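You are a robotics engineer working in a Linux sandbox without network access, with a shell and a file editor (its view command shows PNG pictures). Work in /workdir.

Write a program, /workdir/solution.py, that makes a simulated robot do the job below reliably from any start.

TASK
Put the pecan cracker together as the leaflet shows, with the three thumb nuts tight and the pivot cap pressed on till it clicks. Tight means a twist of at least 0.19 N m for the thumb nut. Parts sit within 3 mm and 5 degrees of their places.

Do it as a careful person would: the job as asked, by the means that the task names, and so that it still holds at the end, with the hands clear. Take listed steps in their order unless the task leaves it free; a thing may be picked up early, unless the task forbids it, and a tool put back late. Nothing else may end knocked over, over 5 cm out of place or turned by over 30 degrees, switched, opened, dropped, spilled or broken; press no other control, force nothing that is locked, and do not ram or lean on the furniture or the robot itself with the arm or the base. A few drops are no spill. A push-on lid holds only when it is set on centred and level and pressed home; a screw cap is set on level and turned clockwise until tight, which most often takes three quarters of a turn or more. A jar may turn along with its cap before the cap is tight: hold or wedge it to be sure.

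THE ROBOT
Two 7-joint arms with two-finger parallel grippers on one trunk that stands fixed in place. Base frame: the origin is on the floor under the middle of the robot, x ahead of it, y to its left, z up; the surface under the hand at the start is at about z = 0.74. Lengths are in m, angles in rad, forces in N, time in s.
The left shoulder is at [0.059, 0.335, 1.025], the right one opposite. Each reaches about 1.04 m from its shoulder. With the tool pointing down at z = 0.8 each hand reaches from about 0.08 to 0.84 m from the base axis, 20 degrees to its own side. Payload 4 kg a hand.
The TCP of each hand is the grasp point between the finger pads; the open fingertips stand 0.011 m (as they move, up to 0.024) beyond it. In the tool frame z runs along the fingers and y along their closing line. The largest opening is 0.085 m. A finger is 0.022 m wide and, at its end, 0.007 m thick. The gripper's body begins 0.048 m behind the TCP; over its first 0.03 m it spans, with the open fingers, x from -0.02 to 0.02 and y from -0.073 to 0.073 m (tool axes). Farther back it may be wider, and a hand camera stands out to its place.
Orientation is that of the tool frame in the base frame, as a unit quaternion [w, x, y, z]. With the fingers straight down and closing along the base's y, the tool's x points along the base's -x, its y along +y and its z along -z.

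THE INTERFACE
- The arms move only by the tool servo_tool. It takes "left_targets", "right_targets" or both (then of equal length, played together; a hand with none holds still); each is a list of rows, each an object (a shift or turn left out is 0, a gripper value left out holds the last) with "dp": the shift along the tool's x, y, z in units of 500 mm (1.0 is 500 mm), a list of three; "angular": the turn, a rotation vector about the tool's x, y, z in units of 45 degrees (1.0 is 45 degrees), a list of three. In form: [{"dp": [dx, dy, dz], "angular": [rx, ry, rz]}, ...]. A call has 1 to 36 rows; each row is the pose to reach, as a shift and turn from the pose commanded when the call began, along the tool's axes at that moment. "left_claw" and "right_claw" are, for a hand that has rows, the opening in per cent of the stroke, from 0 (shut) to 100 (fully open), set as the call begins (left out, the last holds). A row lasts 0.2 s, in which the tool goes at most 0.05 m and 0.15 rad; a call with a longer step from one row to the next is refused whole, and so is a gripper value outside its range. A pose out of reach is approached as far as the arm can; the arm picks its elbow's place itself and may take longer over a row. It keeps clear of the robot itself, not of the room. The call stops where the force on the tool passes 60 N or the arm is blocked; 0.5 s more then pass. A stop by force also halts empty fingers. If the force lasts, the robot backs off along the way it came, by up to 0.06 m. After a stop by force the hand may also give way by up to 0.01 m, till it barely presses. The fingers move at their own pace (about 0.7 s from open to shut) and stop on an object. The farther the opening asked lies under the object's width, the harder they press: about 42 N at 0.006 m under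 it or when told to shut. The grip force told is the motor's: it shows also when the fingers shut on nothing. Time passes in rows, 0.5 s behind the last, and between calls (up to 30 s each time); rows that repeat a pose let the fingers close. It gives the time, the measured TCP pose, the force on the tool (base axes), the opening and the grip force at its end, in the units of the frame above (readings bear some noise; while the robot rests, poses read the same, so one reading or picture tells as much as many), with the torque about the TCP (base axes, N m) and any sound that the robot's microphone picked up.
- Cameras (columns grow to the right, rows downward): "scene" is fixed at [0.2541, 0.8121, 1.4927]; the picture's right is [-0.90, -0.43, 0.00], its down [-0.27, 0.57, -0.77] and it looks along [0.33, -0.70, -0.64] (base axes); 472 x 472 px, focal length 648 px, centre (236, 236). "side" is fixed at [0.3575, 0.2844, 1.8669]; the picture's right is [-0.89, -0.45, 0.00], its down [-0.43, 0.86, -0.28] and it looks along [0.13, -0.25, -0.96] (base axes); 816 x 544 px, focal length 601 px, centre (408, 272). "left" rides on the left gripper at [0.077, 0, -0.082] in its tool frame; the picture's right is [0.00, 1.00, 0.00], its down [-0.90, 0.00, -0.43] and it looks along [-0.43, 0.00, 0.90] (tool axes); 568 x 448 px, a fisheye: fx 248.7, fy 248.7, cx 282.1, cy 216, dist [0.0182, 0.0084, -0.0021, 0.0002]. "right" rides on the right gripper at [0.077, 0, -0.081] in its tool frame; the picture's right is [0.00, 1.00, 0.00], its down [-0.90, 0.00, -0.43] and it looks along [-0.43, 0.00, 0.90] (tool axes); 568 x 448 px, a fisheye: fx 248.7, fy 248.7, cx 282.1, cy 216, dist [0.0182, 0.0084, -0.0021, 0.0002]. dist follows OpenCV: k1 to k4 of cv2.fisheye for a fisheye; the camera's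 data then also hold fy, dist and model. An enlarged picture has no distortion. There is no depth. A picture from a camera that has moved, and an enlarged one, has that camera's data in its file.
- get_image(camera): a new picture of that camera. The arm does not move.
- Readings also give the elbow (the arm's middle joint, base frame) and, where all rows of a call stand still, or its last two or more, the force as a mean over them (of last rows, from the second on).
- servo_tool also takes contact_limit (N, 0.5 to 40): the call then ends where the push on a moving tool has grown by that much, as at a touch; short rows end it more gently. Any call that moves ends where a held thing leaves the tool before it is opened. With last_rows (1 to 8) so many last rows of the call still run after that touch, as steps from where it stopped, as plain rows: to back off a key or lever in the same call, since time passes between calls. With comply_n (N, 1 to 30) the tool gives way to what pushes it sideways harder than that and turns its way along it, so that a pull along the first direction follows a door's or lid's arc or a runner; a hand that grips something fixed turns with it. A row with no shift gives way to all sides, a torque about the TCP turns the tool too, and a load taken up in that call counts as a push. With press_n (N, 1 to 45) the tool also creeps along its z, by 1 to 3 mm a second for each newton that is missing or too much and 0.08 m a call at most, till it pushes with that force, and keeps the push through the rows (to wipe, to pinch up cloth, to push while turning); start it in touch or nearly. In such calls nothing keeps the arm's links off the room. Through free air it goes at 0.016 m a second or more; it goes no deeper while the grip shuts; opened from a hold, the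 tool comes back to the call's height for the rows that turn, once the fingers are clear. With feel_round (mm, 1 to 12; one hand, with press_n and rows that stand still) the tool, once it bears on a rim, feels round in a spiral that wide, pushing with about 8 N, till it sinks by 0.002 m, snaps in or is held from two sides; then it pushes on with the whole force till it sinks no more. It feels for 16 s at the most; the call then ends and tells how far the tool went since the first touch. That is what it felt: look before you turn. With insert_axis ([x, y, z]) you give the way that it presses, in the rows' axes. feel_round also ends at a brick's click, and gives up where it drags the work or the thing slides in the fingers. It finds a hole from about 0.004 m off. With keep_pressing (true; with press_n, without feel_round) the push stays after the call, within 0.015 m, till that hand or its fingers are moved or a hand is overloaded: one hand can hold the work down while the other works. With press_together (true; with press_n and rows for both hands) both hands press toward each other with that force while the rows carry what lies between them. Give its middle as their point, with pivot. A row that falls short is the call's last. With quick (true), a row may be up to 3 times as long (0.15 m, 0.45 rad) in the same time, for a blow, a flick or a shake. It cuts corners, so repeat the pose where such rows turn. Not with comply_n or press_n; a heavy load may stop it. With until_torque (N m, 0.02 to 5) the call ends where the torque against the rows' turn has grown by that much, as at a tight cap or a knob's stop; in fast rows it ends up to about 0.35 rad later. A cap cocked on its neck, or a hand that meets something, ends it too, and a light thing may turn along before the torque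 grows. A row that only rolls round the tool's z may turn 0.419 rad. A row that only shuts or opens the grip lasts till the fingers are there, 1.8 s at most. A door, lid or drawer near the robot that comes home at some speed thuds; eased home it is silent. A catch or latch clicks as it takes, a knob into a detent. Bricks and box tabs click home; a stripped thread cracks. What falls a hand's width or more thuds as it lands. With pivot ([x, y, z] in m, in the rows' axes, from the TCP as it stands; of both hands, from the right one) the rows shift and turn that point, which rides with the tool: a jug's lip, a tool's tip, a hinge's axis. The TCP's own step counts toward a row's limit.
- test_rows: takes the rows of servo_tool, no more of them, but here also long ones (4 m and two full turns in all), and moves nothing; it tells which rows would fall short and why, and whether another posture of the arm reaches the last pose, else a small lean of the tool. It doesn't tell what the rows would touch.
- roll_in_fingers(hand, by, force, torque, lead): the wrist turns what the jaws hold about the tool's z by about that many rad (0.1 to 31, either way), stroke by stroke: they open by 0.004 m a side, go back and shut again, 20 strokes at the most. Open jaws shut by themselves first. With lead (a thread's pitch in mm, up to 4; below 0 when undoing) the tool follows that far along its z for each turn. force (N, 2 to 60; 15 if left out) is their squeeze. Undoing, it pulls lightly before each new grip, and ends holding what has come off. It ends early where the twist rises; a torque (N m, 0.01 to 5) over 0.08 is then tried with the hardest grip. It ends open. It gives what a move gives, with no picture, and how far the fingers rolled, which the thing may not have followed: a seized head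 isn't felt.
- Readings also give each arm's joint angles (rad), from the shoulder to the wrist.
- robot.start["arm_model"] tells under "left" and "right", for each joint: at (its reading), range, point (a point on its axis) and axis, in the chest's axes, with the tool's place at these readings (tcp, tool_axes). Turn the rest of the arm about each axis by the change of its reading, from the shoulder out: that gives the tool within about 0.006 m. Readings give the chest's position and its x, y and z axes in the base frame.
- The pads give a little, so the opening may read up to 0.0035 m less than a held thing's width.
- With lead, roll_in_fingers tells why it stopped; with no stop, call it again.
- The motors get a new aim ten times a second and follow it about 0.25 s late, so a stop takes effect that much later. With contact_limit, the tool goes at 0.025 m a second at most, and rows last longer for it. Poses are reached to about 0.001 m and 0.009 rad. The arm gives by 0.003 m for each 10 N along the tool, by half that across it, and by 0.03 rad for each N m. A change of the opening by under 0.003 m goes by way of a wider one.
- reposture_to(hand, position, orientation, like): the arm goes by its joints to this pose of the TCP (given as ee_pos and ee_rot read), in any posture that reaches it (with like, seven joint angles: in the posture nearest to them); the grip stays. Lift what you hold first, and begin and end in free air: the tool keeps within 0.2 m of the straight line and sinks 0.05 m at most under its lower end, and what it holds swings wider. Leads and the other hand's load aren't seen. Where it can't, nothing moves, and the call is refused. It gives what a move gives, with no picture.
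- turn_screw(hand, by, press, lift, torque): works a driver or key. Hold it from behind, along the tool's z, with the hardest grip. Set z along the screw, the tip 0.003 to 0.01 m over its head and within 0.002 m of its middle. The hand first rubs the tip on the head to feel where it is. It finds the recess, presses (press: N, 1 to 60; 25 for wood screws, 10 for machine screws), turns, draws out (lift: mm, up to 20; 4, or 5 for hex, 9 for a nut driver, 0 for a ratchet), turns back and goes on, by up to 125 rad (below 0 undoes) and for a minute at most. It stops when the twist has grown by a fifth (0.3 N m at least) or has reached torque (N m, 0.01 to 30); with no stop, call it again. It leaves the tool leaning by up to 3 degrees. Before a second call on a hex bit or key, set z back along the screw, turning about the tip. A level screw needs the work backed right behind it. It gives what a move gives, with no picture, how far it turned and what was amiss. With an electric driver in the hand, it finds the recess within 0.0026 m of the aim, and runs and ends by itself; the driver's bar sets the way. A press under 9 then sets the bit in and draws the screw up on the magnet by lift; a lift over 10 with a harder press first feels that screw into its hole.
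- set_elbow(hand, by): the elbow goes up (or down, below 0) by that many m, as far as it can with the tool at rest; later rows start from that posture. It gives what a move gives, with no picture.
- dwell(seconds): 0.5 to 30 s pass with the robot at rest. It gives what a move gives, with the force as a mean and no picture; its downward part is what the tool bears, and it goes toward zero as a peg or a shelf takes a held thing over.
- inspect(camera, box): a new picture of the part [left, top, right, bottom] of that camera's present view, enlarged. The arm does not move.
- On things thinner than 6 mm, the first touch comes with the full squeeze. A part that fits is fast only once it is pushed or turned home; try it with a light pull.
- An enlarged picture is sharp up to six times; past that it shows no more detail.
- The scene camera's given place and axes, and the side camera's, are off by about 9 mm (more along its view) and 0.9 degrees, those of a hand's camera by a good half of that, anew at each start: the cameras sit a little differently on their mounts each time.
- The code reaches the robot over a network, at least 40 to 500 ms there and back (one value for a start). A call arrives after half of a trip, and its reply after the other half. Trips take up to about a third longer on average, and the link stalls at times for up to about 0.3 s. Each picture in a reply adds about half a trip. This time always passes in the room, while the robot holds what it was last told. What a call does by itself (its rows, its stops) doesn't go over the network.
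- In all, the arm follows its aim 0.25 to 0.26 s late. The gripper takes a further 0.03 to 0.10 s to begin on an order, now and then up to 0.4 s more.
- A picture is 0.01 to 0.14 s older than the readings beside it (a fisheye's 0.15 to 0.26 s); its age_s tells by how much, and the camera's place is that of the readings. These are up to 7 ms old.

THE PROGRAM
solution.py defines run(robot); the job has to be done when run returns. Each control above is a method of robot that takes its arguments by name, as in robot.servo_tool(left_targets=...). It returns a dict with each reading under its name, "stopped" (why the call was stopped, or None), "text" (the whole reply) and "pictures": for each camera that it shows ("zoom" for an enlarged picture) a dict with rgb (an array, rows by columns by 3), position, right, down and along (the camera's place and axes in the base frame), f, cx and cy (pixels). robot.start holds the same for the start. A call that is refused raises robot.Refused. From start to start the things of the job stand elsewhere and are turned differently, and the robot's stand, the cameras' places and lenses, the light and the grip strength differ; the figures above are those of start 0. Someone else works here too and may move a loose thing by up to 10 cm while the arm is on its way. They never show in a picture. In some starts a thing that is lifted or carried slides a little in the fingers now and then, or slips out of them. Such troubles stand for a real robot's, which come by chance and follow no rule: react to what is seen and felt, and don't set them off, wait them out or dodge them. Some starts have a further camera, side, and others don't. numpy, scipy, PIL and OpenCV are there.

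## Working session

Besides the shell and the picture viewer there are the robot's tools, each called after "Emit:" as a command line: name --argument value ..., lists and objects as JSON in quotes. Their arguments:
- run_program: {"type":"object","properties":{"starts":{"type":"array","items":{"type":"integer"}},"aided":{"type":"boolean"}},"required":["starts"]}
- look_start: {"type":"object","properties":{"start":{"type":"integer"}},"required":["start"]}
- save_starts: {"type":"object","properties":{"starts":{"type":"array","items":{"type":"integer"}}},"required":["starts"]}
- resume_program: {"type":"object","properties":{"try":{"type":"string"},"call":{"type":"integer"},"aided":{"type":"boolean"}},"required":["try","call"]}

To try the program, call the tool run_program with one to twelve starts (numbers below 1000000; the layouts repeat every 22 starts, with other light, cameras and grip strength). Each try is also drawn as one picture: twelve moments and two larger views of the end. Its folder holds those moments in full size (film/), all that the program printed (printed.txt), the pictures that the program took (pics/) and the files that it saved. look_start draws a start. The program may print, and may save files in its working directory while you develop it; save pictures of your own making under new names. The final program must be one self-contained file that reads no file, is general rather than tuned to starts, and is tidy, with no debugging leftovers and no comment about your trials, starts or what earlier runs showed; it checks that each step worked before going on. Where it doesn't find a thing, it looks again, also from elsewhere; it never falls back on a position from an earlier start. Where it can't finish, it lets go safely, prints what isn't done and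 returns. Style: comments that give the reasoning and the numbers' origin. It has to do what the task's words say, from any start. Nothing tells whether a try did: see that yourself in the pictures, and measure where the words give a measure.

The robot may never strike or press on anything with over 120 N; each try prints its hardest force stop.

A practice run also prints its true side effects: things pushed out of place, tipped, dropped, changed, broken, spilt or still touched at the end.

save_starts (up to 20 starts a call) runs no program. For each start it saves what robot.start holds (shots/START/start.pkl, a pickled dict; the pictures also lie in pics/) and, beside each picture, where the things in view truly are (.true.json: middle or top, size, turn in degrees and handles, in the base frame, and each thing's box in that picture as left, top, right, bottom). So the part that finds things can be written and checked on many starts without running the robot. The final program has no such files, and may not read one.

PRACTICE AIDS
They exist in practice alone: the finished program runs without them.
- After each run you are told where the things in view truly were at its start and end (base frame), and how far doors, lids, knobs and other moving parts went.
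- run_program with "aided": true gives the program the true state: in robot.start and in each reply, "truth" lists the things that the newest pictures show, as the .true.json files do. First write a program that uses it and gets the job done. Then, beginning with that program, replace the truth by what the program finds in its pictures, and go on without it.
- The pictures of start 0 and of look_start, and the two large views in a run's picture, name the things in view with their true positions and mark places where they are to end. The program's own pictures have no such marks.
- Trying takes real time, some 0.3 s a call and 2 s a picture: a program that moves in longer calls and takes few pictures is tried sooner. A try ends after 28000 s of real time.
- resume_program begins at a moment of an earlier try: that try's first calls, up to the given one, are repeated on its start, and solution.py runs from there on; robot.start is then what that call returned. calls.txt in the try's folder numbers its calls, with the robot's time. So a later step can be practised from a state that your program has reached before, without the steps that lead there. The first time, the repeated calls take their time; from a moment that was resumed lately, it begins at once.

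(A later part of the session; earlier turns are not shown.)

```bash
cd /workdir; cat src/p1.py src/p2.py
```

```text
"""Assemble the pecan cracker in the leaflet's order.

The hand cameras look the table over, and each thing is found by laying its known outline on the pictures' edges.
A part is measured again just before it is taken, and once more in the fingers, in one picture with the bed, so that
the camera's own error drops out. It is then lowered by feel and checked: nuts by their twist, the cap by a light
pull, the rest by eye. After any trouble the hand is cleared, the table is looked over anew and the step is repeated.
"""
import collections
import functools
import itertools

import cv2
import numpy as np
from scipy.sparse import csr_matrix
from scipy.spatial.transform import Rotation

MM = 1e-3
DEG = np.pi / 180
TABLE = 0.74                       # height of the work surface, from the task's text
AHEAD, ACROSS, UP = np.eye(3)


class Trouble(Exception):
    """A step didn't work; the text says which."""


# ---------------------------------------------------------------- poses (4 x 4 matrices)

def frame(place=(0, 0, 0), turn=(0, 0, 0)):
    T = np.eye(4)
    T[:3, :3], T[:3, 3] = Rotation.from_rotvec(turn).as_matrix(), place
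    return T


def flat(x, y, z, yaw=0.0):
    return frame((x, y, z), (0, 0, yaw))


def shifted(T, by):
    return frame(by) @ T


def raised(T, by):
    return shifted(T, by * UP)


def levelled(T):
    """T with the axis that stands most upright set quite upright."""
    axis = T[:3, np.abs(T[2, :3]).argmax()]
    return nudged(T, np.r_[0, 0, 0, np.cross(axis * np.sign(axis[2]), UP)])


def on_table(T):
    return flat(*T[:2, 3], TABLE, lean_and_yaw(T)[1])


def apply(T, points):
    return np.asarray(points) @ T[:3, :3].T + T[:3, 3]


def rotvec(R):
    return Rotation.from_matrix(R[:3, :3]).as_rotvec()


def wrap(angle):
    return (angle + np.pi) % (2 * np.pi) - np.pi


def lean_and_yaw(R):
    """Split a rotation into a yaw and, after it, a lean (a level rotation vector)."""
    axis = np.cross(UP, R[:3, 2])
    size = np.linalg.norm(axis)
    lean = axis / size * np.arctan2(size, R[2, 2]) if size > 1e-9 else np.zeros(3)
    rest = frame(turn=-lean)[:3, :3] @ R[:3, :3]
    return lean, np.arctan2(rest[1, 0], rest[0, 0])


def nudged(T, step):
    """T shifted by step[:3] and turned about its own origin by step[3:], in base axes."""
    out = frame(turn=step[3:]) @ T
    out[:3, 3] = T[:3, 3] + step[:3]
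    return out


def difference(T, start):
    """The step that takes start to T, as nudged() takes it."""
    return np.r_[T[:3, 3] - start[:3, 3], rotvec(T[:3, :3] @ start[:3, :3].T)]


inv, norm = np.linalg.inv, np.linalg.norm
DOWN = np.diag([-1.0, 1.0, -1.0, 1.0])     # fingers down, the camera on the side of the base's -x


# ---------------------------------------------------------------- the arms

REACH = 0.725       # shoulder to wrist: the arm model gives 0.735 m stretched out, less a margin
WRIST = 0.309       # wrist centre to TCP, from the arm model
STROKE = 0.085      # the largest opening
POSTURE = np.array([-0.5, 0.3, -0.6, 1.6, 0.2, 1.4, 2.6])       # elbow up and out, the joints well inside their ranges


def fingertip(opening):
    """How far the fingertips stand beyond the TCP: an arc through the task's 11 mm (open) and 24 mm."""
    return np.interp(opening / MM, (0, 30, 47, 62, 77, 85), (24, 23.6, 21.5, 18.5, 14.2, 11)) * MM


class Arm:
    """One arm with its gripper and camera.

    servo_tool counts from the pose last commanded, which no reading tells: the joints move in steps
    of 0.1 degrees, so the tool stands up to a millimetre beside it. A Kalman filter over the readings
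    therefore keeps track of the commanded pose, and moves are worked out from that.
    """
    NOISE = np.diag([0.5 * MM] * 3 + [0.004] * 3) ** 2

    def __init__(self, robot, name):
        self.robot, self.name, self.side = robot, name, 1 if name == "left" else -1
        points = robot.start["arm_model"][name]["point"]
        self.shoulder = np.add(robot.start["chest position"], (*points[0][:2], points[1][2]))
        self.stuck = False         # it has fallen short of a pose
        # Twisted: its shoulder or wrist may have flipped or its elbow wandered off, so that a joint is near its stop.
        self.twisted = np.abs(robot.start[name + "_joint angles"] - POSTURE).max() > 1.2
        self.read(robot.start)
        self.aim, self.doubt = self.pose, self.NOISE
        self.lens = robot.start["pictures"][name]
        self.mounts = [inv(self.pose) @ camera_pose(self.lens)]
        self.fix = np.eye(4)       # from the camera's stated pose to its true one
        self.calibrated = False
        self.home = flat(0.40, 0.45 * self.side, 1.08, 0.7 * self.side) @ DOWN      # clear of the other arm's work
        self.shunned = []          # poses that it tried in vain

    def read(self, reply):
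        w, x, y, z = reply[self.name + "_ee_rot"]
        self.pose = frame(reply[self.name + "_ee_pos"], Rotation.from_quat((x, y, z, w)).as_rotvec())
        self.opening = reply[self.name + "_opening"]
        self.force, self.torque = np.array(reply[self.name + "_force"]), np.array(reply[self.name + "_ft_torque"])
        self.joints = reply[self.name + "_joint angles"]
        self.twisted |= self.joints[5] < 0.3 or self.pose[2, 2] > -0.5      # a nearly straight wrist, a steep lean
        self.reply = reply

    @property
    def mount(self):
        """The camera's stated pose in the tool frame, averaged, since the tool's readings are noisy."""
        return nudged(self.mounts[0], np.mean([difference(m, self.mounts[0]) for m in self.mounts], axis=0))

    def stretch(self, T):
        """The distance from shoulder to wrist with the tool at T."""
        return norm(apply(T, (0, 0, -WRIST)) - self.shoulder)

    def drawn_in(self, T):
        """T, moved level toward the shoulder as far as it takes to reach it."""
        out = apply(T, (0, 0, -WRIST)) - self.shoulder
        excess = 1 - np.sqrt(REACH ** 2 - out[2] ** 2) / norm(out[:2])
        return shifted(T, -max(excess, 0) * out * (1, 1, 0))

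    def bearing(self, point):
        return np.arctan2(*(point - self.shoulder)[1::-1])

    def winding(self, T):
        """The tool's heading against the arm's direction, in 0..2 pi; the last joint reads about pi less this."""
        return self.side * (lean_and_yaw(T @ DOWN)[1] - self.bearing(apply(T, (0, 0, -WRIST)))) % (2 * np.pi)

    def path(self, goals, step, swing=0.14):
        """Rows from the commanded pose through the goals, turning the way that the last joint allows."""
        poses, here = [], self.aim
        wound = np.pi - self.joints[6]
        wound += wrap(self.winding(here) - wound)
        for goal in goals:
            # Near the last joint's stops the elbow swings to help: half a radian outward, hardly inward.
            ends = [w for w in self.winding(goal) + np.array([-2, 0, 2]) * np.pi if -0.5 < w < 2 * np.pi - 0.1
                    or abs(w - wound) < 0.2]
            end = min(ends, key=lambda w: abs(w - wound))
            (lean0, yaw0), (lean1, yaw1) = lean_and_yaw(here @ DOWN), lean_and_yaw(goal @ DOWN)
            turn = self.side * (end - wound)
            turn += wrap(yaw1 - yaw0 - turn)
            way = goal[:3, 3] - here[:3, 3]
            count = int(np.ceil(max(norm(way) / step, (abs(turn) + norm(lean1 - lean0)) / swing, 1e-6)))
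            for u in np.arange(1, count + 1) / count:
                poses.append(frame(here[:3, 3] + u * way, lean0 + u * (lean1 - lean0))
                             @ flat(0, 0, 0, yaw0 + u * turn) @ DOWN)
            here, wound = goal, end
        return poses

    def play(self, poses, opening=None, **options):
        """Send absolute poses as rows. Returns why the robot stopped early, or None."""
        if opening is not None:
            options[self.name + "_claw"] = float(np.clip(100 * opening / STROKE, 0, 100))
        for k in range(0, len(poses), 36):          # a call takes 36 rows
            steps = [inv(self.aim) @ T for T in poses[k:k + 36]]
            rows = [{"dp": (s[:3, 3] / 0.5).tolist(), "angular": (rotvec(s) / (45 * DEG)).tolist()} for s in steps]
            self.read(self.robot.servo_tool(**{self.name + "_targets": rows}, **options))
            short = "out of reach" in self.reply["text"]
            stopped, self.stuck = self.reply["stopped"] or ("out of reach" if short else None), self.stuck or short
            if stopped:
                self.aim, self.doubt = self.pose, self.NOISE
                return stopped
            self.track(self.aim @ steps[-1])
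        return None

    def track(self, aim):
        """One step of the filter: the pose just commanded, corrected by the reading."""
        spread = np.eye(6)      # an error of the heading becomes one of place over the way gone
        spread[:3, 3:] = np.cross(np.eye(3), aim[:3, 3] - self.aim[:3, 3]).T
        self.aim, self.doubt = aim, spread @ self.doubt @ spread.T + self.NOISE / 100
        if norm(self.force) < 4:            # in contact the arm gives, and the reading misleads
            gain = self.doubt @ inv(self.doubt + self.NOISE)
            self.aim = nudged(aim, gain @ difference(self.pose, aim))
            self.doubt = self.doubt - gain @ self.doubt

    def move(self, *goals, step=0.04, rest=2, **options):
        """Go through the goals and rest there for some rows: a picture is a row older than its reading."""
        poses = self.path(goals, step)
        return self.play(poses + poses[-1:] * rest, **options)

    def straighten(self):
        """Go home by the joints, into the posture that leaves them most room."""
        x, y, z, w = Rotation.from_matrix(self.home[:3, :3]).as_quat().tolist()
        self.read(self.robot.reposture_to(hand=self.name, position=self.home[:3, 3].tolist(),
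                                          orientation=[w, x, y, z], like=POSTURE.tolist()))
        self.aim, self.doubt, self.stuck, self.twisted = self.pose, self.NOISE, False, False

    def grip(self, opening):
        self.play([self.aim] * 3, opening)      # three rows and the half second behind them outlast the fingers' 0.7 s

    def look(self, point, radius):
        """An enlarged picture of what lies within radius of a point."""
        x, y, z = apply(inv(self.pose @ self.mount @ self.fix), point)
        off = np.arctan2(np.hypot(x, y), z)
        centre = np.array([self.lens["cx"], self.lens["cy"]]) + self.lens["f"] * off * np.array([x, y]) / np.hypot(x, y)
        size = np.array(self.lens["rgb"].shape[1::-1])
        half = np.clip(self.lens["f"] * np.arctan2(radius, norm((x, y, z))), 48, 170)    # 48 px: sixfold
        centre = np.clip(centre, half, size - half)
        reply = self.robot.inspect(camera=self.name, box=[int(v) for v in (*centre - half, *centre + half)])
        picture = reply["pictures"]["zoom"]
        self.mounts.append(inv(self.pose) @ camera_pose(picture))
        return View(picture, self)


def camera_pose(picture):
    T = np.eye(4)
    axes = np.array([picture["right"], picture["down"], picture["along"]]).T
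    T[:3, :3], T[:3, 3] = Rotation.from_matrix(axes).as_matrix(), picture["position"]
    return T


# ---------------------------------------------------------------- shapes (given in mm)

def ring(x, y, r):
    a = np.arange(24) * 15 * DEG
    return np.c_[x + r * np.cos(a), y + r * np.sin(a)]


def outline(x0, x1, y0, y1, r=0, r1=None):
    """A rectangle, counterclockwise; its corners have the radius r, or r1 at the x1 end."""
    y0, y1 = sorted((y0, y1))
    if not r:
        return np.array([(x1, y1), (x0, y1), (x0, y0), (x1, y0)], float)
    r1 = r1 or r
    corners = (x1 - r1, y1 - r1, r1), (x0 + r, y1 - r, r), (x0 + r, y0 + r, r), (x1 - r1, y0 + r1, r1)
    return np.array([(x + q * np.cos(a), y + q * np.sin(a)) for k, (x, y, q) in enumerate(corners)
                     for a in (k + np.linspace(0, 1, 6)) * 90 * DEG])


def level(polygon, z):
    return np.c_[polygon, np.full(len(polygon), z)]


def prism(polygon, z0, z1):
    return np.array([level(polygon, z0), level(polygon, z1)])


def box(x0, x1, y0, y1, z0, z1, r=0, r1=None):
    return prism(outline(x0, x1, y0, y1, r, r1), z0, z1)


def lathe(x, y, *profile):
    return np.array([level(ring(x, y, r), z) for r, z in profile])


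def lying(solid):
    """A solid laid down so that its height runs along x."""
    return solid[..., [2, 0, 1]]


def unit(v):
    return v / (norm(v, axis=-1, keepdims=True) + 1e-12)


class Shape:
    """Convex solids, each a stack of polygons, and marks (outlines drawn on them).

    It keeps their faces as planes, and points along their edges with the normals of the two faces there.
    There are no edges where solids join, nor within a hollow (a shape too).
    """

    def __init__(self, solids, marks=(), hollow=None, step=1.5):
        self.solids, self.marks, self.hollow, self.step, self.planes = solids, marks, hollow, step * MM, []
        edges = []      # start, end, the two normals, the solid's number
        for k, s in enumerate(solids):
            after, corners = np.roll(s, -1, 1), s.shape[1]
            sides = unit(np.cross(after[1:] - s[:-1], s[1:] - after[:-1]))
            top = unit(np.cross(s[0], after[0]).sum(0))
            faces = np.concatenate([np.tile(-top, (1, corners, 1)), sides, np.tile(top, (1, corners, 1))])
            normals = np.vstack([*sides, -top, top])
            self.planes.append((normals, (normals * np.vstack([*s[:-1], s[0, 0], s[-1, 0]])).sum(1) * MM))
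            for group in (s, after, faces[:-1], faces[1:]), (s[:-1], s[1:], np.roll(sides, 1, 1), sides):
                edges += [(*e, k) for e in zip(*(g.reshape(-1, 3) for g in group))]
        for mark in marks:
            face = unit(np.cross(mark, np.roll(mark, -1, 0)).sum(0))
            edges += [(a, b, face, 0 * face, -1) for a, b in zip(mark, np.roll(mark, -1, 0))]
        a, b, face1, face2, owner = (np.array(column) for column in zip(*edges))
        length = norm(b - a, axis=1)
        count = np.maximum(1, np.round(length / step)).astype(int)
        i = np.repeat(np.arange(len(a)), count)
        along = np.concatenate([(np.arange(n) + 0.5) / n for n in count])
        points = (a[i] + (b - a)[i] * along[:, None]) * MM
        keep = np.ones(len(i), bool)
        for k, (normals, offsets) in enumerate(self.planes + (hollow.planes if hollow else [])):
            keep &= ((points @ normals.T - offsets).max(1) > 0.1 * MM) | (owner[i] == k) | (owner[i] < 0)
        i, self.points = i[keep], points[keep]
        self.tangents, self.weights = unit(b - a)[i], (length / count)[i] / step
        self.face1, self.face2 = face1[i], face2[i]
        self.sharp = (self.face1 * self.face2).sum(1) < 0.85      # else a facet of a round surface
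        self.middle = (self.points.min(0) + self.points.max(0)) / 2
        self.radius = norm(self.points - self.middle, axis=1).max()
        self.corners = np.vstack([s.reshape(-1, 3) for s in solids]) * MM
        self.probes = np.vstack([self.points[::2], [s.mean((0, 1)) * MM for s in solids]])      # to test for overlap

    def laid(self, up):
        """The pose in which it lies on z = 0 (to the whole mm), with that axis up and its middle over the origin."""
        T = frame(turn=np.cross(up, UP) * np.pi / 2 + (np.pi * (up[2] < 0), 0, 0))
        return shifted(T, -np.r_[apply(T, self.middle)[:2], apply(T, self.corners)[:, 2].min().round(3)])

    def facing(self, eye):
        """Of each edge point, how many of its two faces are turned to the eye; with one it is an outline."""
        return sum((eye @ n.T > (self.points * n).sum(1)).astype(int) for n in (self.face1, self.face2))

    def hides(self, eye, points, margin=-0.15 * MM):
        hidden = np.zeros(len(points), bool)
        for normals, offsets in self.planes:      # clip the line of sight against each solid
            a, b = points @ normals.T - offsets - margin, eye @ normals.T - offsets - margin
            t = a / np.where(a == b, 1, a - b)
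            hidden |= np.where(a > 0, np.where(b > 0, 2, t), 0).max(1) < np.where((a <= 0) & (b > 0), t, 1).min(1)
        return hidden

    def gap(self, points):
        """How far the nearest of the points lies outside (near corners somewhat less)."""
        return min((points @ normals.T - offsets).max(1).min() for normals, offsets in self.planes)


# All sizes below were measured in enlarged pictures of the parts, taken from several sides.

def bed_shape():
    """Origin under the middle of the slab, x toward the lever; the ram's line is y = 12."""
    slab = [level(outline(c - 144.8, 144.8 - c, c - 55.7, 55.7 - c, 11.8 - c), z)
            for c, z in ((1.4, 2.4), (0, 3.8), (0, 12.4), (1.4, 13.8))]
    solids = [np.array(slab), box(-140.9, -129.1, -9.75, 33.75, 13.8, 31.2),
              lathe(-113, 12, (3, 14), (3, 51.45), (2, 53)), lathe(84, -18, (5, 13.8), (5, 41.3), (3.7, 43.3))]
    for s in 1, -1:
        solids += [box(x0, x1, 12 + s * y0, 12 + s * y1, 13.8, top) for x0, x1, y0, y1, top in (
            (-25.65, 5.8, 10.8, 37.65, 33.9), (-129.1, -100.4, 15.8, 21.75, 21.4), (-88.3, -31.8, 23.8, 27.8, 20.5),
            (-92.2, -88.3, 16.3, 27.8, 20.5), (-31.8, -26.5, 16.3, 27.8, 20.5))]
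        solids += [lathe(-10, 12 + s * 28, (3, 33.9), (3, 56.1), (2, 57.65)),
                   lathe(128.9, -18 + s * 19.5, (3.7, 13.8), (3.7, 23.4), (2.2, 25.4))]
    return Shape(solids, [level(outline(-129.25, -38.85, -49.2, -32.85), 14.3)])


def pin(x, y):
    return lathe(x, y, (4, 19.5), (4, 36.7), (1.85, 40))


def hole(x, r, z):
    """The rim of a hole; at z = 0 it faces down."""
    return level(ring(x, 0, r), z)[::1 if z else -1]


@functools.cache
def hand_shape(opening, whole=True):
    """The gripper at an opening (whole mm) in the tool frame; else its fingers alone, as its camera sees them."""
    tip, half = fingertip(opening * MM) / MM, opening / 2
    solids = [box(-20, 20, -half - 31, half + 31, -78, -48)]
    for s in 1, -1:
        solids += [box(-11, 11, s * half, s * (half + 7), tip - 37.5, tip),
                   np.array([level(outline(-11, 11, s * half, s * (half + out)), z)
                             for out, z in ((31, -48), (14, tip - 12))])]
    if whole:
        solids += [box(-40, 40, -40, 40, -300, -78), box(40, 100, -45, 45, -120, -72)]
    return Shape(solids, step=3)


BED = bed_shape()
SLAB = Shape(BED.solids[:1], step=3)
ANVIL = Shape([box(-14.8, 14.8, -14.9, 14.9, -0.3, 25.5, 0.9), lying(lathe(0, 10.1, (9.1, 14.8), (9.1, 26.9)))],
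              [hole(0, 3.9, 25.5), hole(0, 3.9, 0)])
RAM = Shape([box(-59.7, 8.1, -9.8, 9.8, 0.2, 19.3), lying(lathe(0, 9.75, (8.9, -71.8), (8.9, -59.7))), pin(0, 0)])
KEEPER = Shape([box(-38, 38, -13.8, 13.8, 0, 9.3, 2.9)], [hole(x, 3.8, z) for x in (-28, 28) for z in (0, 9.6)])
BAR = Shape([box(-39.9, 39.7, -9.35, 9.35, 0, 9.45, 4.5, 9.3)], [hole(x, 4.7, z) for x in (-30, 30) for z in (0, 10)])
GUARD = Shape([lying(prism(np.array([(22.9, 0), (22.9, 32.7), (15.6, 39.7), (-15.6, 39.7), (-22.9, 32.7), (-22.9, 0)]),
                           -27.3, 27.3))], hollow=Shape([box(-30, 30, -20, 20, -1, 30)]))
NUT = Shape([lathe(0, 0, (12.15, 5.35), (12.15, 15.05)), lathe(0, 0, (7.55, 0), (7.55, 5.35))],
            [hole(0, 3.2, 15.15), hole(0, 4.35, 0)])
CAP = Shape([lathe(0, 0, (8.4, 0), (10, 3), (10, 11), (7.9, 15.45))], [hole(0, 7.9, 15.45), hole(0, 5.5, 0)])
LEVER = Shape([lathe(0, 0, (12.9, 0), (12.9, 19.6)), box(-8.8, 8.8, -8.8, 38.8, 0, 19.6, 8.7), pin(0, 30),
               box(0, 84.2, -5.8, 5.8, 2, 15),
               lying(lathe(0, 11, (8, 84.2), (9.4, 90), (9.4, 140), (8, 151), (3, 156)))], [hole(0, 5.5, 19.9)])
TRAY = Shape([box(-94.5, 94.5, -49.5, 49.5, 0, 4, 10)] + [box(-87, 87, s * 44.5, s * 49.3, 4, 9.5) for s in (1, -1)]
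             + [box(x, x + 4.8, -42, 42, 4, 9.5) for x in (-94.3, 89.5)])


def on_page(points):
    """From (across, up the page) to the leaflet's frame; the page leans back by 30 degrees."""
    return np.array(points) @ [(1, 0, 0), (0, 0.495, 0.869)] + (0, -0.3, 2.2)


LEAFLET = Shape([lying(prism(np.array([(0, 2), (193, 2), (150, 265)]), -210, 210))],
                [on_page(outline(*panel)) for panel in ((-100, 0, 8, 183), (101, 202, 8, 95), (-200, 101, 95, 183),
                                                        (107, 175, 33, 58))], step=3)


# ---------------------------------------------------------------- seeing

class View:
    """One enlarged (so undistorted) picture from a hand camera."""

    def __init__(self, picture, arm):
        self.arm, self.stated, self.f = arm, camera_pose(picture), picture["f"]
        self.centre = np.array([picture["cx"], picture["cy"]]) - 0.5
        self.tool, self.hand = self.stated @ inv(arm.mount), hand_shape(round(arm.opening / MM), False)
        # Logarithms make an edge as strong in shade as in light; the offset keeps the grain of black down.
        r, g, b = np.log(cv2.GaussianBlur(picture["rgb"].astype(np.float32), (0, 0), 0.8) + 25).transpose(2, 0, 1)
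        self.image = np.dstack([(r + g + b) / 3, 2 * (r - g), b - (r + g) / 2])
        light = self.image[..., 0]
        low, high = np.percentile(light, (65, 90))
        self.image -= np.median(self.image[(light >= low) & (light <= high)], axis=0)     # the table becomes 0, 0, 0
        self.plans = {}

    @property
    def pose(self):
        return self.stated @ self.arm.fix

    def project(self, points):
        local = apply(inv(self.pose), points)
        return self.f * local[..., :2] / np.maximum(local[..., 2:], MM) + self.centre

    def sees(self, points, things=()):
        """Which points are in the picture, and hidden neither by the hand nor by things (shape, pose)."""
        pixels = self.project(points)
        seen = ((pixels > 4) & (pixels < np.array(self.image.shape[1::-1]) - 5)).all(1)
        for shape, T, margin in [(self.hand, self.tool, 1.5 * MM)] + [(*thing, 0.2 * MM) for thing in things]:
            back = inv(T)
            seen[seen] = ~shape.hides(apply(back, self.pose[:3, 3]), apply(back, points[seen]), margin)
        return seen

    def sample(self, pixels):
        pixels = pixels.astype(np.float32)
        return cv2.remap(self.image, pixels[..., 0], pixels[..., 1], cv2.INTER_LINEAR, borderMode=cv2.BORDER_REPLICATE)

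    def edges(self, shape, T, things, reach):
        """Look for the shape's visible edges within reach of where they should be.

        Returns a dict of arrays: the points, each edge's normal in the picture and how far along it
        (pixels) and how strong the edge found is.
        """
        eye = apply(inv(T), self.pose[:3, 3])
        facing = shape.facing(eye)
        i = np.flatnonzero((facing == 1) | (facing == 2) & shape.sharp)
        i = i[self.sees(apply(T, shape.points[i]), things)]
        i = i[~shape.hides(eye, shape.points[i])]
        if len(i) < 6:
            return None
        points = apply(T, shape.points[i])
        pixels = self.project(points)
        along = unit(self.project(points + shape.tangents[i] @ T[:3, :3].T * 0.1 * MM) - pixels)
        across = along[:, ::-1] * (-1, 1)
        scale = self.f / apply(inv(self.pose), points)[:, 2]        # pixels a metre
        span = max(2.0, reach * np.median(scale))
        steps = np.arange(-int(span) - 3, int(span) + 4)
        profile = np.mean([self.sample((pixels + k * along)[:, None] + across[:, None] * steps[:, None])
                           for k in (-1.5, 0, 1.5)], axis=0)
        slope = norm(profile[:, 2:] - profile[:, :-2], axis=2) / 2
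        before, here, after, steps = slope[:, :-2], slope[:, 1:-1], slope[:, 2:], steps[2:-2]
        merit = (here >= before) * (here > after) * np.sqrt(here) * np.exp(-0.5 * (steps / (0.6 * span)) ** 2)
        best = np.arange(len(i)), merit.argmax(1)
        before, here, after = before[best], here[best], after[best]
        between = np.clip(0.5 * (before - after) / np.minimum(before - 2 * here + after, -1e-9), -0.5, 0.5)
        return dict(points=points, across=across, scale=scale, off=steps[best[1]] + between, weight=shape.weights[i],
                    strength=here * (merit[best] > 0), rim=facing[i] == 1)

    def plan(self, cell):
        """The picture redrawn on the table's plane, in cells of that size.

        Returns the first cell's place, the colours, and 13 layers: edges in twelve directions, and what is in view.
        """
        key = cell, self.arm.fix.tobytes()
        if key not in self.plans:
            corners = np.array([(0, 0), (0, 1), (1, 0), (1, 1)]) * self.image.shape[1::-1]
            rays = np.c_[(corners - self.centre) / self.f, np.ones(4)] @ self.pose[:3, :3].T
            ground = self.pose[:2, 3] + rays[:, :2] * (self.pose[2, 3] - TABLE) / np.maximum(-rays[:, 2:], 0.3)
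            low, high = np.maximum(ground.min(0), WORKTOP[0]), np.minimum(ground.max(0), WORKTOP[1])
            x, y = np.meshgrid(*(np.arange(a, max(b, a + 0.02), cell / 2) for a, b in zip(low, high)), indexing="ij")
            points = np.dstack([x, y, np.full(x.shape, TABLE)])
            size = y.shape[1] // 2, y.shape[0] // 2
            fine = self.sample(self.project(points[:2 * size[1], :2 * size[0]]))
            colours = cv2.resize(fine, size, interpolation=cv2.INTER_AREA)
            rough = points[::6, ::6]
            valid = self.sees(rough.reshape(-1, 3)).reshape(rough.shape[:2]).astype(np.uint8)
            valid = cv2.erode(np.kron(valid, np.ones((3, 3), np.uint8)), np.ones((3, 3)))[:size[1], :size[0]]
            gx, gy = (cv2.Sobel(colours, cv2.CV_32F, *d) / 8 for d in ((0, 1), (1, 0)))
            twice = ((gx + 1j * gy) ** 2).sum(2)       # squared, so that an edge's two senses add up
            strength = np.sqrt(np.abs(twice))
            strength = strength ** 2 / (strength ** 2 + 0.03 ** 2) * valid
            ways = [strength * np.cos(np.angle(twice) - k * np.pi / 6).clip(0) ** 4 for k in range(12)]
            ways = np.array([cv2.dilate(w.astype(np.float32), np.ones((2, 2))) for w in ways] + [valid], np.float32)
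            self.plans[key] = low + cell / 4, colours, ways
        return self.plans[key]


MOUNT_DOUBT = np.array([5 * MM, 5 * MM, 12 * MM] + [0.7 * DEG] * 3)      # the task's figures; most along the view
WORKTOP = np.array([(0.22, -0.68), (1.10, 0.68)])      # the part of the table that either hand can get at


def fit(shape, T, views, doubt, reaches, things=(), axes=np.eye(3), calibrate=False):
    """Move a shape until its edges lie on those in the views.

    doubt is how far T may be off (mm along, then degrees about the axes); reaches are the ever narrower
    search widths (mm). With calibrate, the cameras' mounts are corrected along with it. Returns the pose,
    the share of the outline that was found where it should be, and the length of outline seen.
    """
    start, arms = T, list({view.arm: 0 for view in views}) if calibrate else []
    turn = np.kron(np.eye(2), axes)
    prior = np.diag(np.r_[np.zeros(6), np.tile(1 / MOUNT_DOUBT, len(arms))] ** 2)
    prior[:6, :6] = turn @ np.diag((np.multiply(doubt, [MM] * 3 + [DEG] * 3)) ** -2.0) @ turn.T
    for reach in np.multiply(reaches, MM):
        rows, found = [], []
        for view in views:
            e = view.edges(shape, T, things, reach)
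            if e is None:
                continue
            local = apply(inv(view.pose), e["points"])
            slope = np.c_[e["across"], -(e["across"] * local[:, :2]).sum(1) / local[:, 2]]
            base = slope @ view.pose[:3, :3].T
            row = np.zeros((len(local), len(prior)))
            row[:, :6] = np.c_[base, np.cross(e["points"] - T[:3, 3], base)]
            if calibrate:
                k = 6 + 6 * arms.index(view.arm)
                row[:, k:k + 6] = -np.c_[slope, np.cross(local, slope)]
            rows.append(row)
            found.append(e)
        if not rows:
            return T, 0.0, 0.0
        J, e = np.vstack(rows), {key: np.concatenate([f[key] for f in found]) for key in found[0]}
        off, blur = e["off"] / e["scale"], np.maximum(0.2 * MM, 0.5 / e["scale"])
        gone = np.concatenate([difference(T, start)] + [difference(arm.fix, np.eye(4)) for arm in arms])
        step = np.zeros(len(prior))
        for _ in range(6):
            width = np.maximum(blur, reach / 4)
            w = e["weight"] * np.minimum(e["strength"] / 0.05, 1) ** 2 / (1 + ((off - J @ step) / width) ** 2)
            w /= (3 * width) ** 2       # neighbouring points err alike, so each counts for little
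            step = np.linalg.solve(J.T @ (J * w[:, None]) + prior, J.T @ (w * off) - prior @ gone)
        T = nudged(T, step[:6])
        for k, arm in enumerate(arms, 1):
            arm.fix = arm.fix @ frame(step[6 * k:6 * k + 3], step[6 * k + 3:6 * k + 6])
    good = np.minimum(e["strength"] / 0.02, 1) ** 2 / (1 + ((off - J @ step) / (2.5 * blur)) ** 4)
    weight = e["weight"] * e["rim"]
    return T, (good * weight).sum() / (weight.sum() + 1e-9), weight.sum() * shape.step
```

```bash
cd /workdir; cat src/p3.py src/p4.py
```

```text
# ---------------------------------------------------------------- finding things

# Paints as boxes in a View's three channels (lightness, red against green, blue), which count from the table's
# colour. They were measured on the parts, and are wide enough for shade, glare and colour cast.
GREEN = [((-1.3, -0.9, -0.2), (-0.3, -0.25, 0.2))]
RED = [((-1.4, 0.5, -0.8), (0.1, 2.5, 0.0))]
GOLD = [((-1.3, -0.25, -1.1), (0.4, 0.7, -0.2)), ((0.08, -0.3, -0.3), (0.6, 0.3, 0.2))]      # or glaring
BLACK = [((-2.0, -0.22, -0.1), (-0.5, 0.2, 0.2))]
GREY = [((-1.2, -0.2, -0.1), (-0.4, 0.15, 0.2))]
STEEL = [((-0.75, -0.25, -0.12), (0.6, 0.15, 0.25))]
CLEAR = [((-0.5, -0.22, -0.08), (0.0, -0.04, 0.12))]
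PRINT = [((-1.6, -0.9, -0.3), (-0.2, -0.1, 0.2))]
TILE = 16           # cells along a tile's side: within so few, the perspective can be taken as the same


class Kind:
    """What a sort of thing looks like.

    That is its shape and paint, the turn after which it looks the same, the grid on which it's searched (mm),
    and which of its axes may point up after a fall.
    """

    def __init__(self, name, shape, paint, period=360, cell=2.0, falls=(), spots=None, yaws=None):
        self.name, self.shape, self.paint, self.period, self.cell = name, shape, paint, period * DEG, cell * MM
        self.rough, self.yaws = Shape(shape.solids, shape.marks, shape.hollow, 2.5 * cell), yaws
        self.rests = [shape.laid(up) for up in (UP, *falls)]
        corners = shape.solids[0].reshape(-1, 3)
        if spots is None:
            spots = (0.38 * corners.mean(0) + 0.62 * corners)[np.linspace(0, len(corners) - 1, 12).astype(int)]
        self.spots = spots * MM       # where the paint should show

    def painted(self, colours):
        return np.any([((colours > low) & (colours < high)).all(-1) for low, high in self.paint], axis=0)

    def search(self, view, cover, rest):
        """Slide the outline over the view at every yaw; the best (score, pose) of each tile of the table."""
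        origin, colours, ways = view.plan(self.cell)
        paint = (self.painted(colours) * ways[-1]).astype(np.float32)
        pad = TILE + int(2 * self.shape.radius / self.cell)
        layers = np.pad(np.concatenate([ways, paint[None]]), ((0, 0), (pad, pad), (pad, pad)))
        windows = np.lib.stride_tricks.sliding_window_view(layers, (TILE, TILE), axis=(1, 2))
        around = np.ones((TILE + int(self.shape.radius / self.cell),) * 2)
        worth = cv2.dilate(cv2.dilate(paint, np.ones((3, 3))) * ways[:-1].max(0), around)
        period = self.period if abs(rest[2, 2]) > 0.5 else 2 * np.pi
        count = int(period * self.shape.radius / (3 * self.cell)) + 1
        yaws = np.linspace(0, period, count, endpoint=False) if self.yaws is None else self.yaws
        poses, eye = np.array([flat(0, 0, 0, yaw) @ rest for yaw in yaws]), view.pose[:3, 3]
        turns = poses[:, :3, :3]
        points, spots = (np.array([apply(T, p) for T in poses]) for p in (self.rough.points, self.spots))
        tangents = self.rough.tangents @ turns.transpose(0, 2, 1)

        def cells(p):      # where points show on the table's plane, as corners of windows
            ground = eye[:2] + (p - eye)[..., :2] * (eye[2] - TABLE) / np.maximum(eye[2] - p[..., 2:], 0.01)
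            index = np.ceil((ground - origin) / self.cell).astype(int) + pad - TILE // 2
            return np.clip(index, 0, np.subtract(windows.shape[1:3], 1)).T

        tiles = np.argwhere(worth[TILE // 2::TILE, TILE // 2::TILE] > 0.5) * TILE + TILE // 2
        centres = level(origin + tiles * self.cell, TABLE)
        corners = centres[:, None] + level(outline(-1, 1, -1, 1) * TILE * self.cell / 2, 5 * MM)
        found = []
        for centre in centres[view.sees(corners.reshape(-1, 3), cover).reshape(-1, 4).any(1)]:
            yaw, k = np.nonzero(self.rough.facing(((eye - centre - poses[:, None, :3, 3]) @ turns)[:, 0]) == 1)
            p, t = points[yaw, k] + centre, tangents[yaw, k]
            along = t[:, :2] + t[:, 2:] * (p - eye)[:, :2] / np.maximum(eye[2] - p[:, 2:], 0.01)
            way = np.round(np.arctan2(along[:, 0], -along[:, 1]) / (15 * DEG)).astype(int) % 12
            i, j = cells(p)
            weight = (self.rough.weights[k] * norm(along, axis=1).clip(0, 1)).astype(np.float32)
            share = csr_matrix((weight, (yaw, np.arange(len(k)))))       # adds up each yaw's points
            least = min(0.7, 0.06 / self.shape.radius) * (share @ np.ones(len(k)))       # big things may be cut off
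            seen = np.maximum(share @ windows[12, i, j, TILE // 2, TILE // 2], least)
            score = share @ windows[way, i, j].reshape(len(k), -1) / seen[:, None]
            i, j = cells(spots + centre)
            score += 0.3 * (windows[13, i, j].mean(0).reshape(score.shape) - 1)
            best, di, dj = np.unravel_index(score.argmax(), (len(turns), TILE, TILE))
            place = centre + np.array([di - TILE // 2, dj - TILE // 2, 0]) * self.cell
            found.append((score.max(), shifted(poses[best], place), eye))
        return found

    def rate(self, T, views, cover, doubt, reaches, axes=np.eye(3)):
        """Fit from T. Returns a score from 0 to 1 (edges and paint are right, and enough shows) and the pose."""
        T, quality, seen = fit(self.shape, T, views, doubt, reaches, cover, axes)
        points = apply(T, self.spots)
        hits = np.concatenate([self.painted(view.sample(view.project(points)[None])[0])[view.sees(points, cover)]
                               for view in views])
        paint = hits.sum() / max(len(hits), 4)      # a sliver beside what hides it may be just that thing's edge
        return quality * min(1, 0.3 + paint) * min(1, seen / min(4 * self.shape.radius, 0.12)), T

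    def settle(self, T, views, cover, reaches):
        """Fit a thing that lies level; what looks nearly the same when turned is tried that way too."""
        count = {"ram": 2, "bar": 2, "anvil": 4}.get(self.name, 1)
        pivot = frame(apply(T, self.shape.middle * (self.name != "anvil", 1, 1)))       # the anvil without its nose
        starts = [pivot @ flat(0, 0, 0, k * 2 * np.pi / count) @ inv(pivot) @ T for k in range(count)]
        doubt = (10, 10, 0.3, 0.2, 0.2, 10) if views[0].arm.calibrated else (10, 10, 12, 1, 1, 10)
        return max((self.rate(start, views, cover, doubt, reaches) for start in starts), key=first)

    def alike(self, T):
        """The poses in which it looks the same as in T, with the same side up."""
        if abs(T[2, 2]) < 0.5:
            return [T]
        return [T @ flat(0, 0, 0, yaw) for yaw in np.arange(0, 6.2, self.period or 20 * DEG)]

    def apart(self, A, B):
        """The distance and the angle between two of its poses."""
        step = difference(A, B)
        count = 2 * np.pi / self.period if self.period else 0
        turn = wrap(lean_and_yaw(inv(B) @ A)[1] * count) / max(count, 1)
        return norm(step[:3]), max(abs(turn), np.arccos(np.clip(A[:3, 2] @ B[:3, 2], -1, 1)))


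def first(pair):
    return pair[0]


class Thing:
    """A thing of some kind, and where it is believed to be."""

    def __init__(self, kind, pose):
        self.kind, self.name, self.shape, self.pose = kind, kind.name, kind.shape, pose
        self.step = None        # once it sits on the bed, the leaflet's step that put it there

    @property
    def middle(self):
        return apply(self.pose, self.shape.middle)

    @property
    def side_up(self):
        return tuple(levelled(self.pose)[2, :3].round())

    def gap(self, shape, T):
        """The room between this thing and another shape, if under 3 cm; below 0 they overlap."""
        ours, theirs = apply(self.pose, self.shape.corners), apply(T, shape.corners)
        apart = np.maximum(ours.min(0) - theirs.max(0), theirs.min(0) - ours.max(0)).max()
        if apart > 0.03:
            return apart
        between = inv(self.pose) @ T
        return min(self.shape.gap(apply(between, shape.probes)), shape.gap(apply(inv(between), self.shape.probes)))


KINDS = {kind.name: kind for kind in (
    Kind("bed", BED, GREEN, cell=5),
    Kind("leaflet", LEAFLET, PRINT, cell=6, yaws=np.arange(-110, -69, 2.5) * DEG,       # it faces the reader
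         spots=on_page([(-180, 25), (-55, 27), (30, 52), (60, 42), (160, 55), (115, 55), (-175, 115), (-75, 115)])),
    Kind("lever", LEVER, RED, cell=3), Kind("tray", TRAY, GREY, 180, cell=4),
    Kind("bar", BAR, GOLD, falls=[ACROSS]), Kind("keeper", KEEPER, BLACK, 180, falls=[ACROSS]),     # on their edges
    Kind("ram", RAM, STEEL, falls=[ACROSS, -ACROSS]),
    Kind("anvil", ANVIL, STEEL, falls=[-UP, ACROSS, -ACROSS, AHEAD]),
    Kind("guard", GUARD, CLEAR, 180, falls=[-UP, ACROSS, AHEAD],
         spots=np.array([(x, s * y, z) for x in (-12, 12) for s in (1, -1) for y, z in ((20, 12), (20, 25), (8, 37))])),
    Kind("nut", NUT, GOLD, 0, 1.5, [-UP, AHEAD]), Kind("cap", CAP, BLACK, 0, 1.5, [-UP, AHEAD]))}


def cover_of(things):
    """What can hide a thing: all but the clear guard."""
    return [(thing.shape, thing.pose) for thing in things if thing.name != "guard"]


def floor_at(point, things):
    """How high over the table a small thing would lie here: in the tray, or on the bed's slab."""
    for thing in things:
        if thing.name in ("tray", "bed") and thing.shape.hides(
                apply(inv(thing.pose), point + UP), apply(inv(thing.pose), [(*point[:2], TABLE)]))[0]:
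            return thing.shape.solids[0][..., 2].max() * MM
    return 0.0


def matches(kind, views, others, rest, reaches, misses):
    """Yields (score, pose) for the likeliest few places of a kind lying so, where no other thing is.

    A place counts for less each time that the hand went there in vain (misses): it may be a mere likeness.
    """
    cover, tried = cover_of(others), []
    large = [(shape, T) for shape, T in cover if shape.radius > 0.12]
    for score, T, eye in sorted((c for view in views for c in kind.search(view, large, rest)), key=first, reverse=True):
        if score < 0.3 or len(tried) == 5:
            return
        middle = apply(T, kind.shape.middle)
        T = shifted(T, (eye - middle) * floor_at(middle, others) / (eye - middle)[2])       # along the line of sight
        if any(kind.apart(T, other) < (4 * kind.cell,) for other in tried) or any(
                thing.gap(kind.shape, T) < -4 * MM or norm(thing.middle - apply(T, kind.shape.middle)) < 12 * MM
                for thing in others if thing.name != "tray"):
            continue
        tried.append(T)
        score, T = kind.settle(T, views, cover, reaches)
        score *= 0.7 ** sum(norm(apply(T, kind.shape.middle) - miss) < 0.015 for miss in misses)
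        yield score, T
        if score > 0.85:
            return


def find(kind, views, others, fallen=False, misses=()):
    """The best match for a kind as (score, pose), or None. Unless it may have fallen, it's taken to be upright.

    A true match scores from about 0.55 up, so 0.4 leaves room for shade and for what hides it in part.
    """
    reaches = [kind.cell / MM * k for k in (2.5, 1.5, 1)] + [1.5] + [0.8] * fallen        # its sides differ in details
    rests = kind.rests if fallen else kind.rests[:1]
    found = [match for rest in rests for match in matches(kind, views, others, rest, reaches, misses)]
    return max((match for match in found if match[0] > 0.4), key=first, default=None)


# ---------------------------------------------------------------- planning

class Grip:
    """A way to take a part: the fingertips' middle (mm, in its frame), the hand's heading, the width held."""

    def __init__(self, tips, heading, width, cost=0.0):
        self.tips, self.heading, self.width, self.cost = np.multiply(tips, MM), heading * DEG, width * MM, cost

    def tool(self, turned, tilt):
        """The tool in the part's frame, tilted about its closing line; no corner of a pad sinks by that."""
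        corner = 11 * MM * np.sin(tilt)
        return (flat(*self.tips, self.heading + turned) @ frame((-corner, 0, abs(corner)), (0, tilt, 0))
                @ DOWN @ frame((0, 0, -fingertip(self.width))))


# The first grip of each part is the one that suits its place on the bed. The others close at right angles
# to it: a part beyond the upright hand's reach can only be taken by a hand that leans toward the robot.
GRIPS = {
    "anvil": [Grip((0, 0, 11), 0, 29.8), Grip((6, 0, 4), 90, 41.9, 3)],
    "ram": [Grip((-5, 0, 3), 0, 19.4), Grip((-32, 0, 3), 0, 19.4, 1), Grip((0, 0, 21.5), 90, 8, 4)],
    "keeper": [Grip((0, 0, 2.2), 0, 27.8), Grip((0, 0, 2.2), 90, 75.8, 1.5)],
    "lever": [Grip((27, 0, 3), 0, 11.6), Grip((62, 0, 3), 0, 11.6, 1), Grip((0, 26, 3), 90, 17.6, 3)],
    "bar": [Grip((0, 0, 2.2), 0, 18.7), Grip((0, 0, 2.2), 90, 79.6, 5)],
    "guard": [Grip((0, 0, 14), 0, 45.8), Grip((0, 0, 14), 90, 54.6, 4)],
    "nut": [Grip((0, 0, 4), 0, 25.4), Grip((0, 0, 8), 0, 25.4, 2.5)],
    "cap": [Grip((0, 0, 3), 0, 20), Grip((0, 0, 7.5), 0, 20, 3)],
    "bed": [Grip((-9.9, y, 22.5), 90, 31.5) for y in (-12.2, 36.2)]}       # the two blocks under the keeper
# Where a part that has fallen over is taken: here the point is the middle of the faces that the pads meet.
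PINCHES = {
    "anvil": [Grip((0, 0, 12.8), 0, 29.8), Grip((6, 0, 10), 90, 41.9)],
    "ram": [Grip((-32, 0, 9.7), 90, 79.9)],
    "keeper": [Grip((0, 0, 4.6), 90, 75.8)],
    "bar": [Grip((0, 0, 4.7), 90, 79.6)],
    "guard": [Grip((0, 0, 18), 0, 45.8), Grip((0, 0, 38), 90, 54.6)],
    "nut": [Grip((0, 0, 10.2), 0, 25.4)],
    "cap": [Grip((0, 0, 6), 0, 20)]}
TILTS = np.array([0, 4, -4, 8, -8, 12, -12, 17, -17, 22, 28, 34, 40, 46, 52]) * DEG      # over 0 the camera rises
RIGHTING = 65 * DEG     # a quarter turn from this tilt ends at -25 degrees, with the camera well over the table
HOVER = 0.06            # the hand looks from this far above where it will grip or let go
SLACK = 7 * MM          # the fingers let go by opening this much
# The tool's pose on the part, the part's poses when taken and put, and its axis that points up when it's put.
Plan = collections.namedtuple("Plan", "cost arm grip tool take put up", defaults=[np.inf] + [None] * 6)


def fingers(opening):
    return hand_shape(round(min(opening, STROKE) / MM))


def room(shape, T, things):
    return min([thing.gap(shape, T) for thing in things], default=1.0)


def awkwardness(arm, T, opening, things):
    """What speaks against a pose of the hand; infinite where it's out of reach or would touch something.

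    The limits follow from the arm model's joint ranges. Costs are in the unit of the grips': 1 for 5 degrees of tilt.
    """
    stretch, twist = max(arm.stretch(T), arm.stretch(raised(T, HOVER))), abs(arm.winding(T) - np.pi)
    wrist = apply(T, (0, 0, -WRIST))
    inward = T[:2, 2] @ unit((arm.shoulder - wrist)[:2])    # a tool that points back bends the wrist most
    outward = max(0, -inward) * (T[2, 2] > -0.5)            # steep and in line with the forearm, it flips the wrist
    if (not 0.35 < stretch < REACH or twist > np.pi - 0.3 or inward > 0.3 or outward > 0.35
            or wrist[0] < 0.22 or arm.side * wrist[1] < -0.25):
        return np.inf
    hand = fingers(opening)
    gap = room(hand, T, things)
    if gap < 0.8 * MM or apply(T, hand.corners)[:, 2].min() < TABLE + MM:
        return np.inf
    tried = sum(norm(off[:2]) < 0.02 and norm(off[3:]) < 0.3 for off in (difference(T, F) for F in arm.shunned))
    return (max(0, 1 - gap / (8 * MM)) * 3 + max(0, stretch - 0.68) * 20 + outward * 5
            + max(0, twist - 2.4) + max(0, -arm.side * wrist[1]) * 4 + tried * 6)


def pinches(kind, up):
    """The holds on a fallen part: those that turn it a quarter toward upright, and dearer ones that only move it."""
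    for grip, sense, tilt in itertools.product(PINCHES[kind.name], (1, -1), (RIGHTING, *TILTS)):
        line = sense * flat(0, 0, 0, grip.heading)[:3, 1].round()
        toward = np.cross(line, up)
        then = toward if tilt == RIGHTING else up
        stable = any(rest[2, :3] @ then > 0.5 for rest in kind.rests)
        if line @ up or tilt == RIGHTING and not (stable and then[2] > up[2]):
            continue
        z = -np.cos(tilt) * up - np.sin(tilt) * toward
        tool = np.eye(4)
        tool[:3] = np.c_[np.cross(line, z), line, z, grip.tips - z * (fingertip(grip.width) - 9 * MM)]
        for side in up, then:           # the fingers keep 2 mm off the table, before and after
            low = (apply(tool, fingers(grip.width).corners) @ side).min() - (kind.shape.corners @ side).min()
            tool = shifted(tool, side * max(0, 2 * MM - low))
        yield 0 if tilt == RIGHTING else 8 + abs(tilt) / (5 * DEG), grip, tool, then


@functools.cache
def holds(name, up):
    """Each (cost, grip, tool's pose on the part, its axis that ends up) where only the pads touch; cheapest first."""
    part = Thing(KINDS[name], np.eye(4))
    options = pinches(part.kind, np.array(up)) if up[2] < 1 else (
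        (grip.cost + abs(tilt) / (5 * DEG), grip, grip.tool(turned, tilt), UP) for grip in GRIPS[name]
        for turned in (0, np.pi)[:1 + (part.kind.period > 4)] for tilt in TILTS)
    return sorted((o for o in options if part.gap(fingers(o[1].width + 4 * MM), o[2]) > MM), key=first)


def best_plan(arms, part, things, place=None, only=None):
    """The cheapest way to take a part (with any grip, or only that one) and, if a place is given, to put it there."""
    best = Plan()
    ends = [(levelled(part.pose), 10 * MM)] + [(place, SLACK)] * (place is not None)
    options = [option for option in holds(part.name, part.side_up) if only in (None, option[1])]
    for (cost, grip, tool, up), arm in itertools.product(options, arms):
        poses = []
        for pose, slack in ends:
            if cost >= best.cost:
                break
            more, T = min(((awkwardness(arm, T @ tool, grip.width + slack, things), T)
                           for T in part.kind.alike(pose)), key=first)
            cost += more
            poses.append(T)
        if cost < best.cost:
            best = Plan(cost, arm, grip, tool, poses[0], poses[-1], up)
    return best


def free_spots(part, up, things, arm, tool):
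    """Yields clear poses on the table, near enough for either hand, for a part that this arm holds so."""
    grid = sorted(itertools.product(np.arange(0.34, 0.64, 0.03), np.arange(-0.3, 0.31, 0.03)),
                  key=lambda p: np.hypot(p[0] - 0.4, p[1]))
    rest = part.shape.laid(up)
    facing = lean_and_yaw(rest @ tool @ DOWN)[1]
    for x, y in grid:
        if room(NUT, flat(x, y, TABLE), things) < 0.03:
            continue
        for winding in np.array([180, 135, 225, 90, 270, 45, 315]) * DEG:
            T = flat(x, y, TABLE, arm.bearing(np.array([x, y, 0])) + arm.side * winding - facing) @ rest
            if room(part.shape, T, things) >= 0.03 and awkwardness(arm, T @ tool, STROKE, things) < 2:
                yield T


def route(arm, goal, things, load=None):
    """Poses that lead to the goal: up, across and down, as low as leaves room for the hand and its load.

    The load is a part's shape and its pose in the tool frame.
    """
    bodies = [(fingers(STROKE if load is None else arm.opening), np.eye(4))] + [load] * (load is not None)

    def lowest(T):
        return min(apply(T @ offset, shape.corners)[:, 2].min() for shape, offset in bodies) - TABLE

    def clear(T):
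        return lowest(T) > 0.02 and all(room(shape, T @ offset, things) > 8 * MM for shape, offset in bodies)

    for front, height in itertools.product((np.inf, 0.66, 0.56), (0.05, 0.075, 0.11, 0.15)):
        a, b = (arm.drawn_in(raised(T, max(0, height - lowest(T)))) for T in (arm.aim, goal))
        back = [shifted(T, (min(0, front - T[0, 3]), 0, 0)) for T in (a, b)]        # away from the leaflet
        across = arm.path([a, *back, b], 0.02)[len(arm.path([a], 0.02)):]
        if all(clear(T) for T in across):
            return [a, *back, b, goal]
    raise Trouble("there is no clear way for the hand")
```

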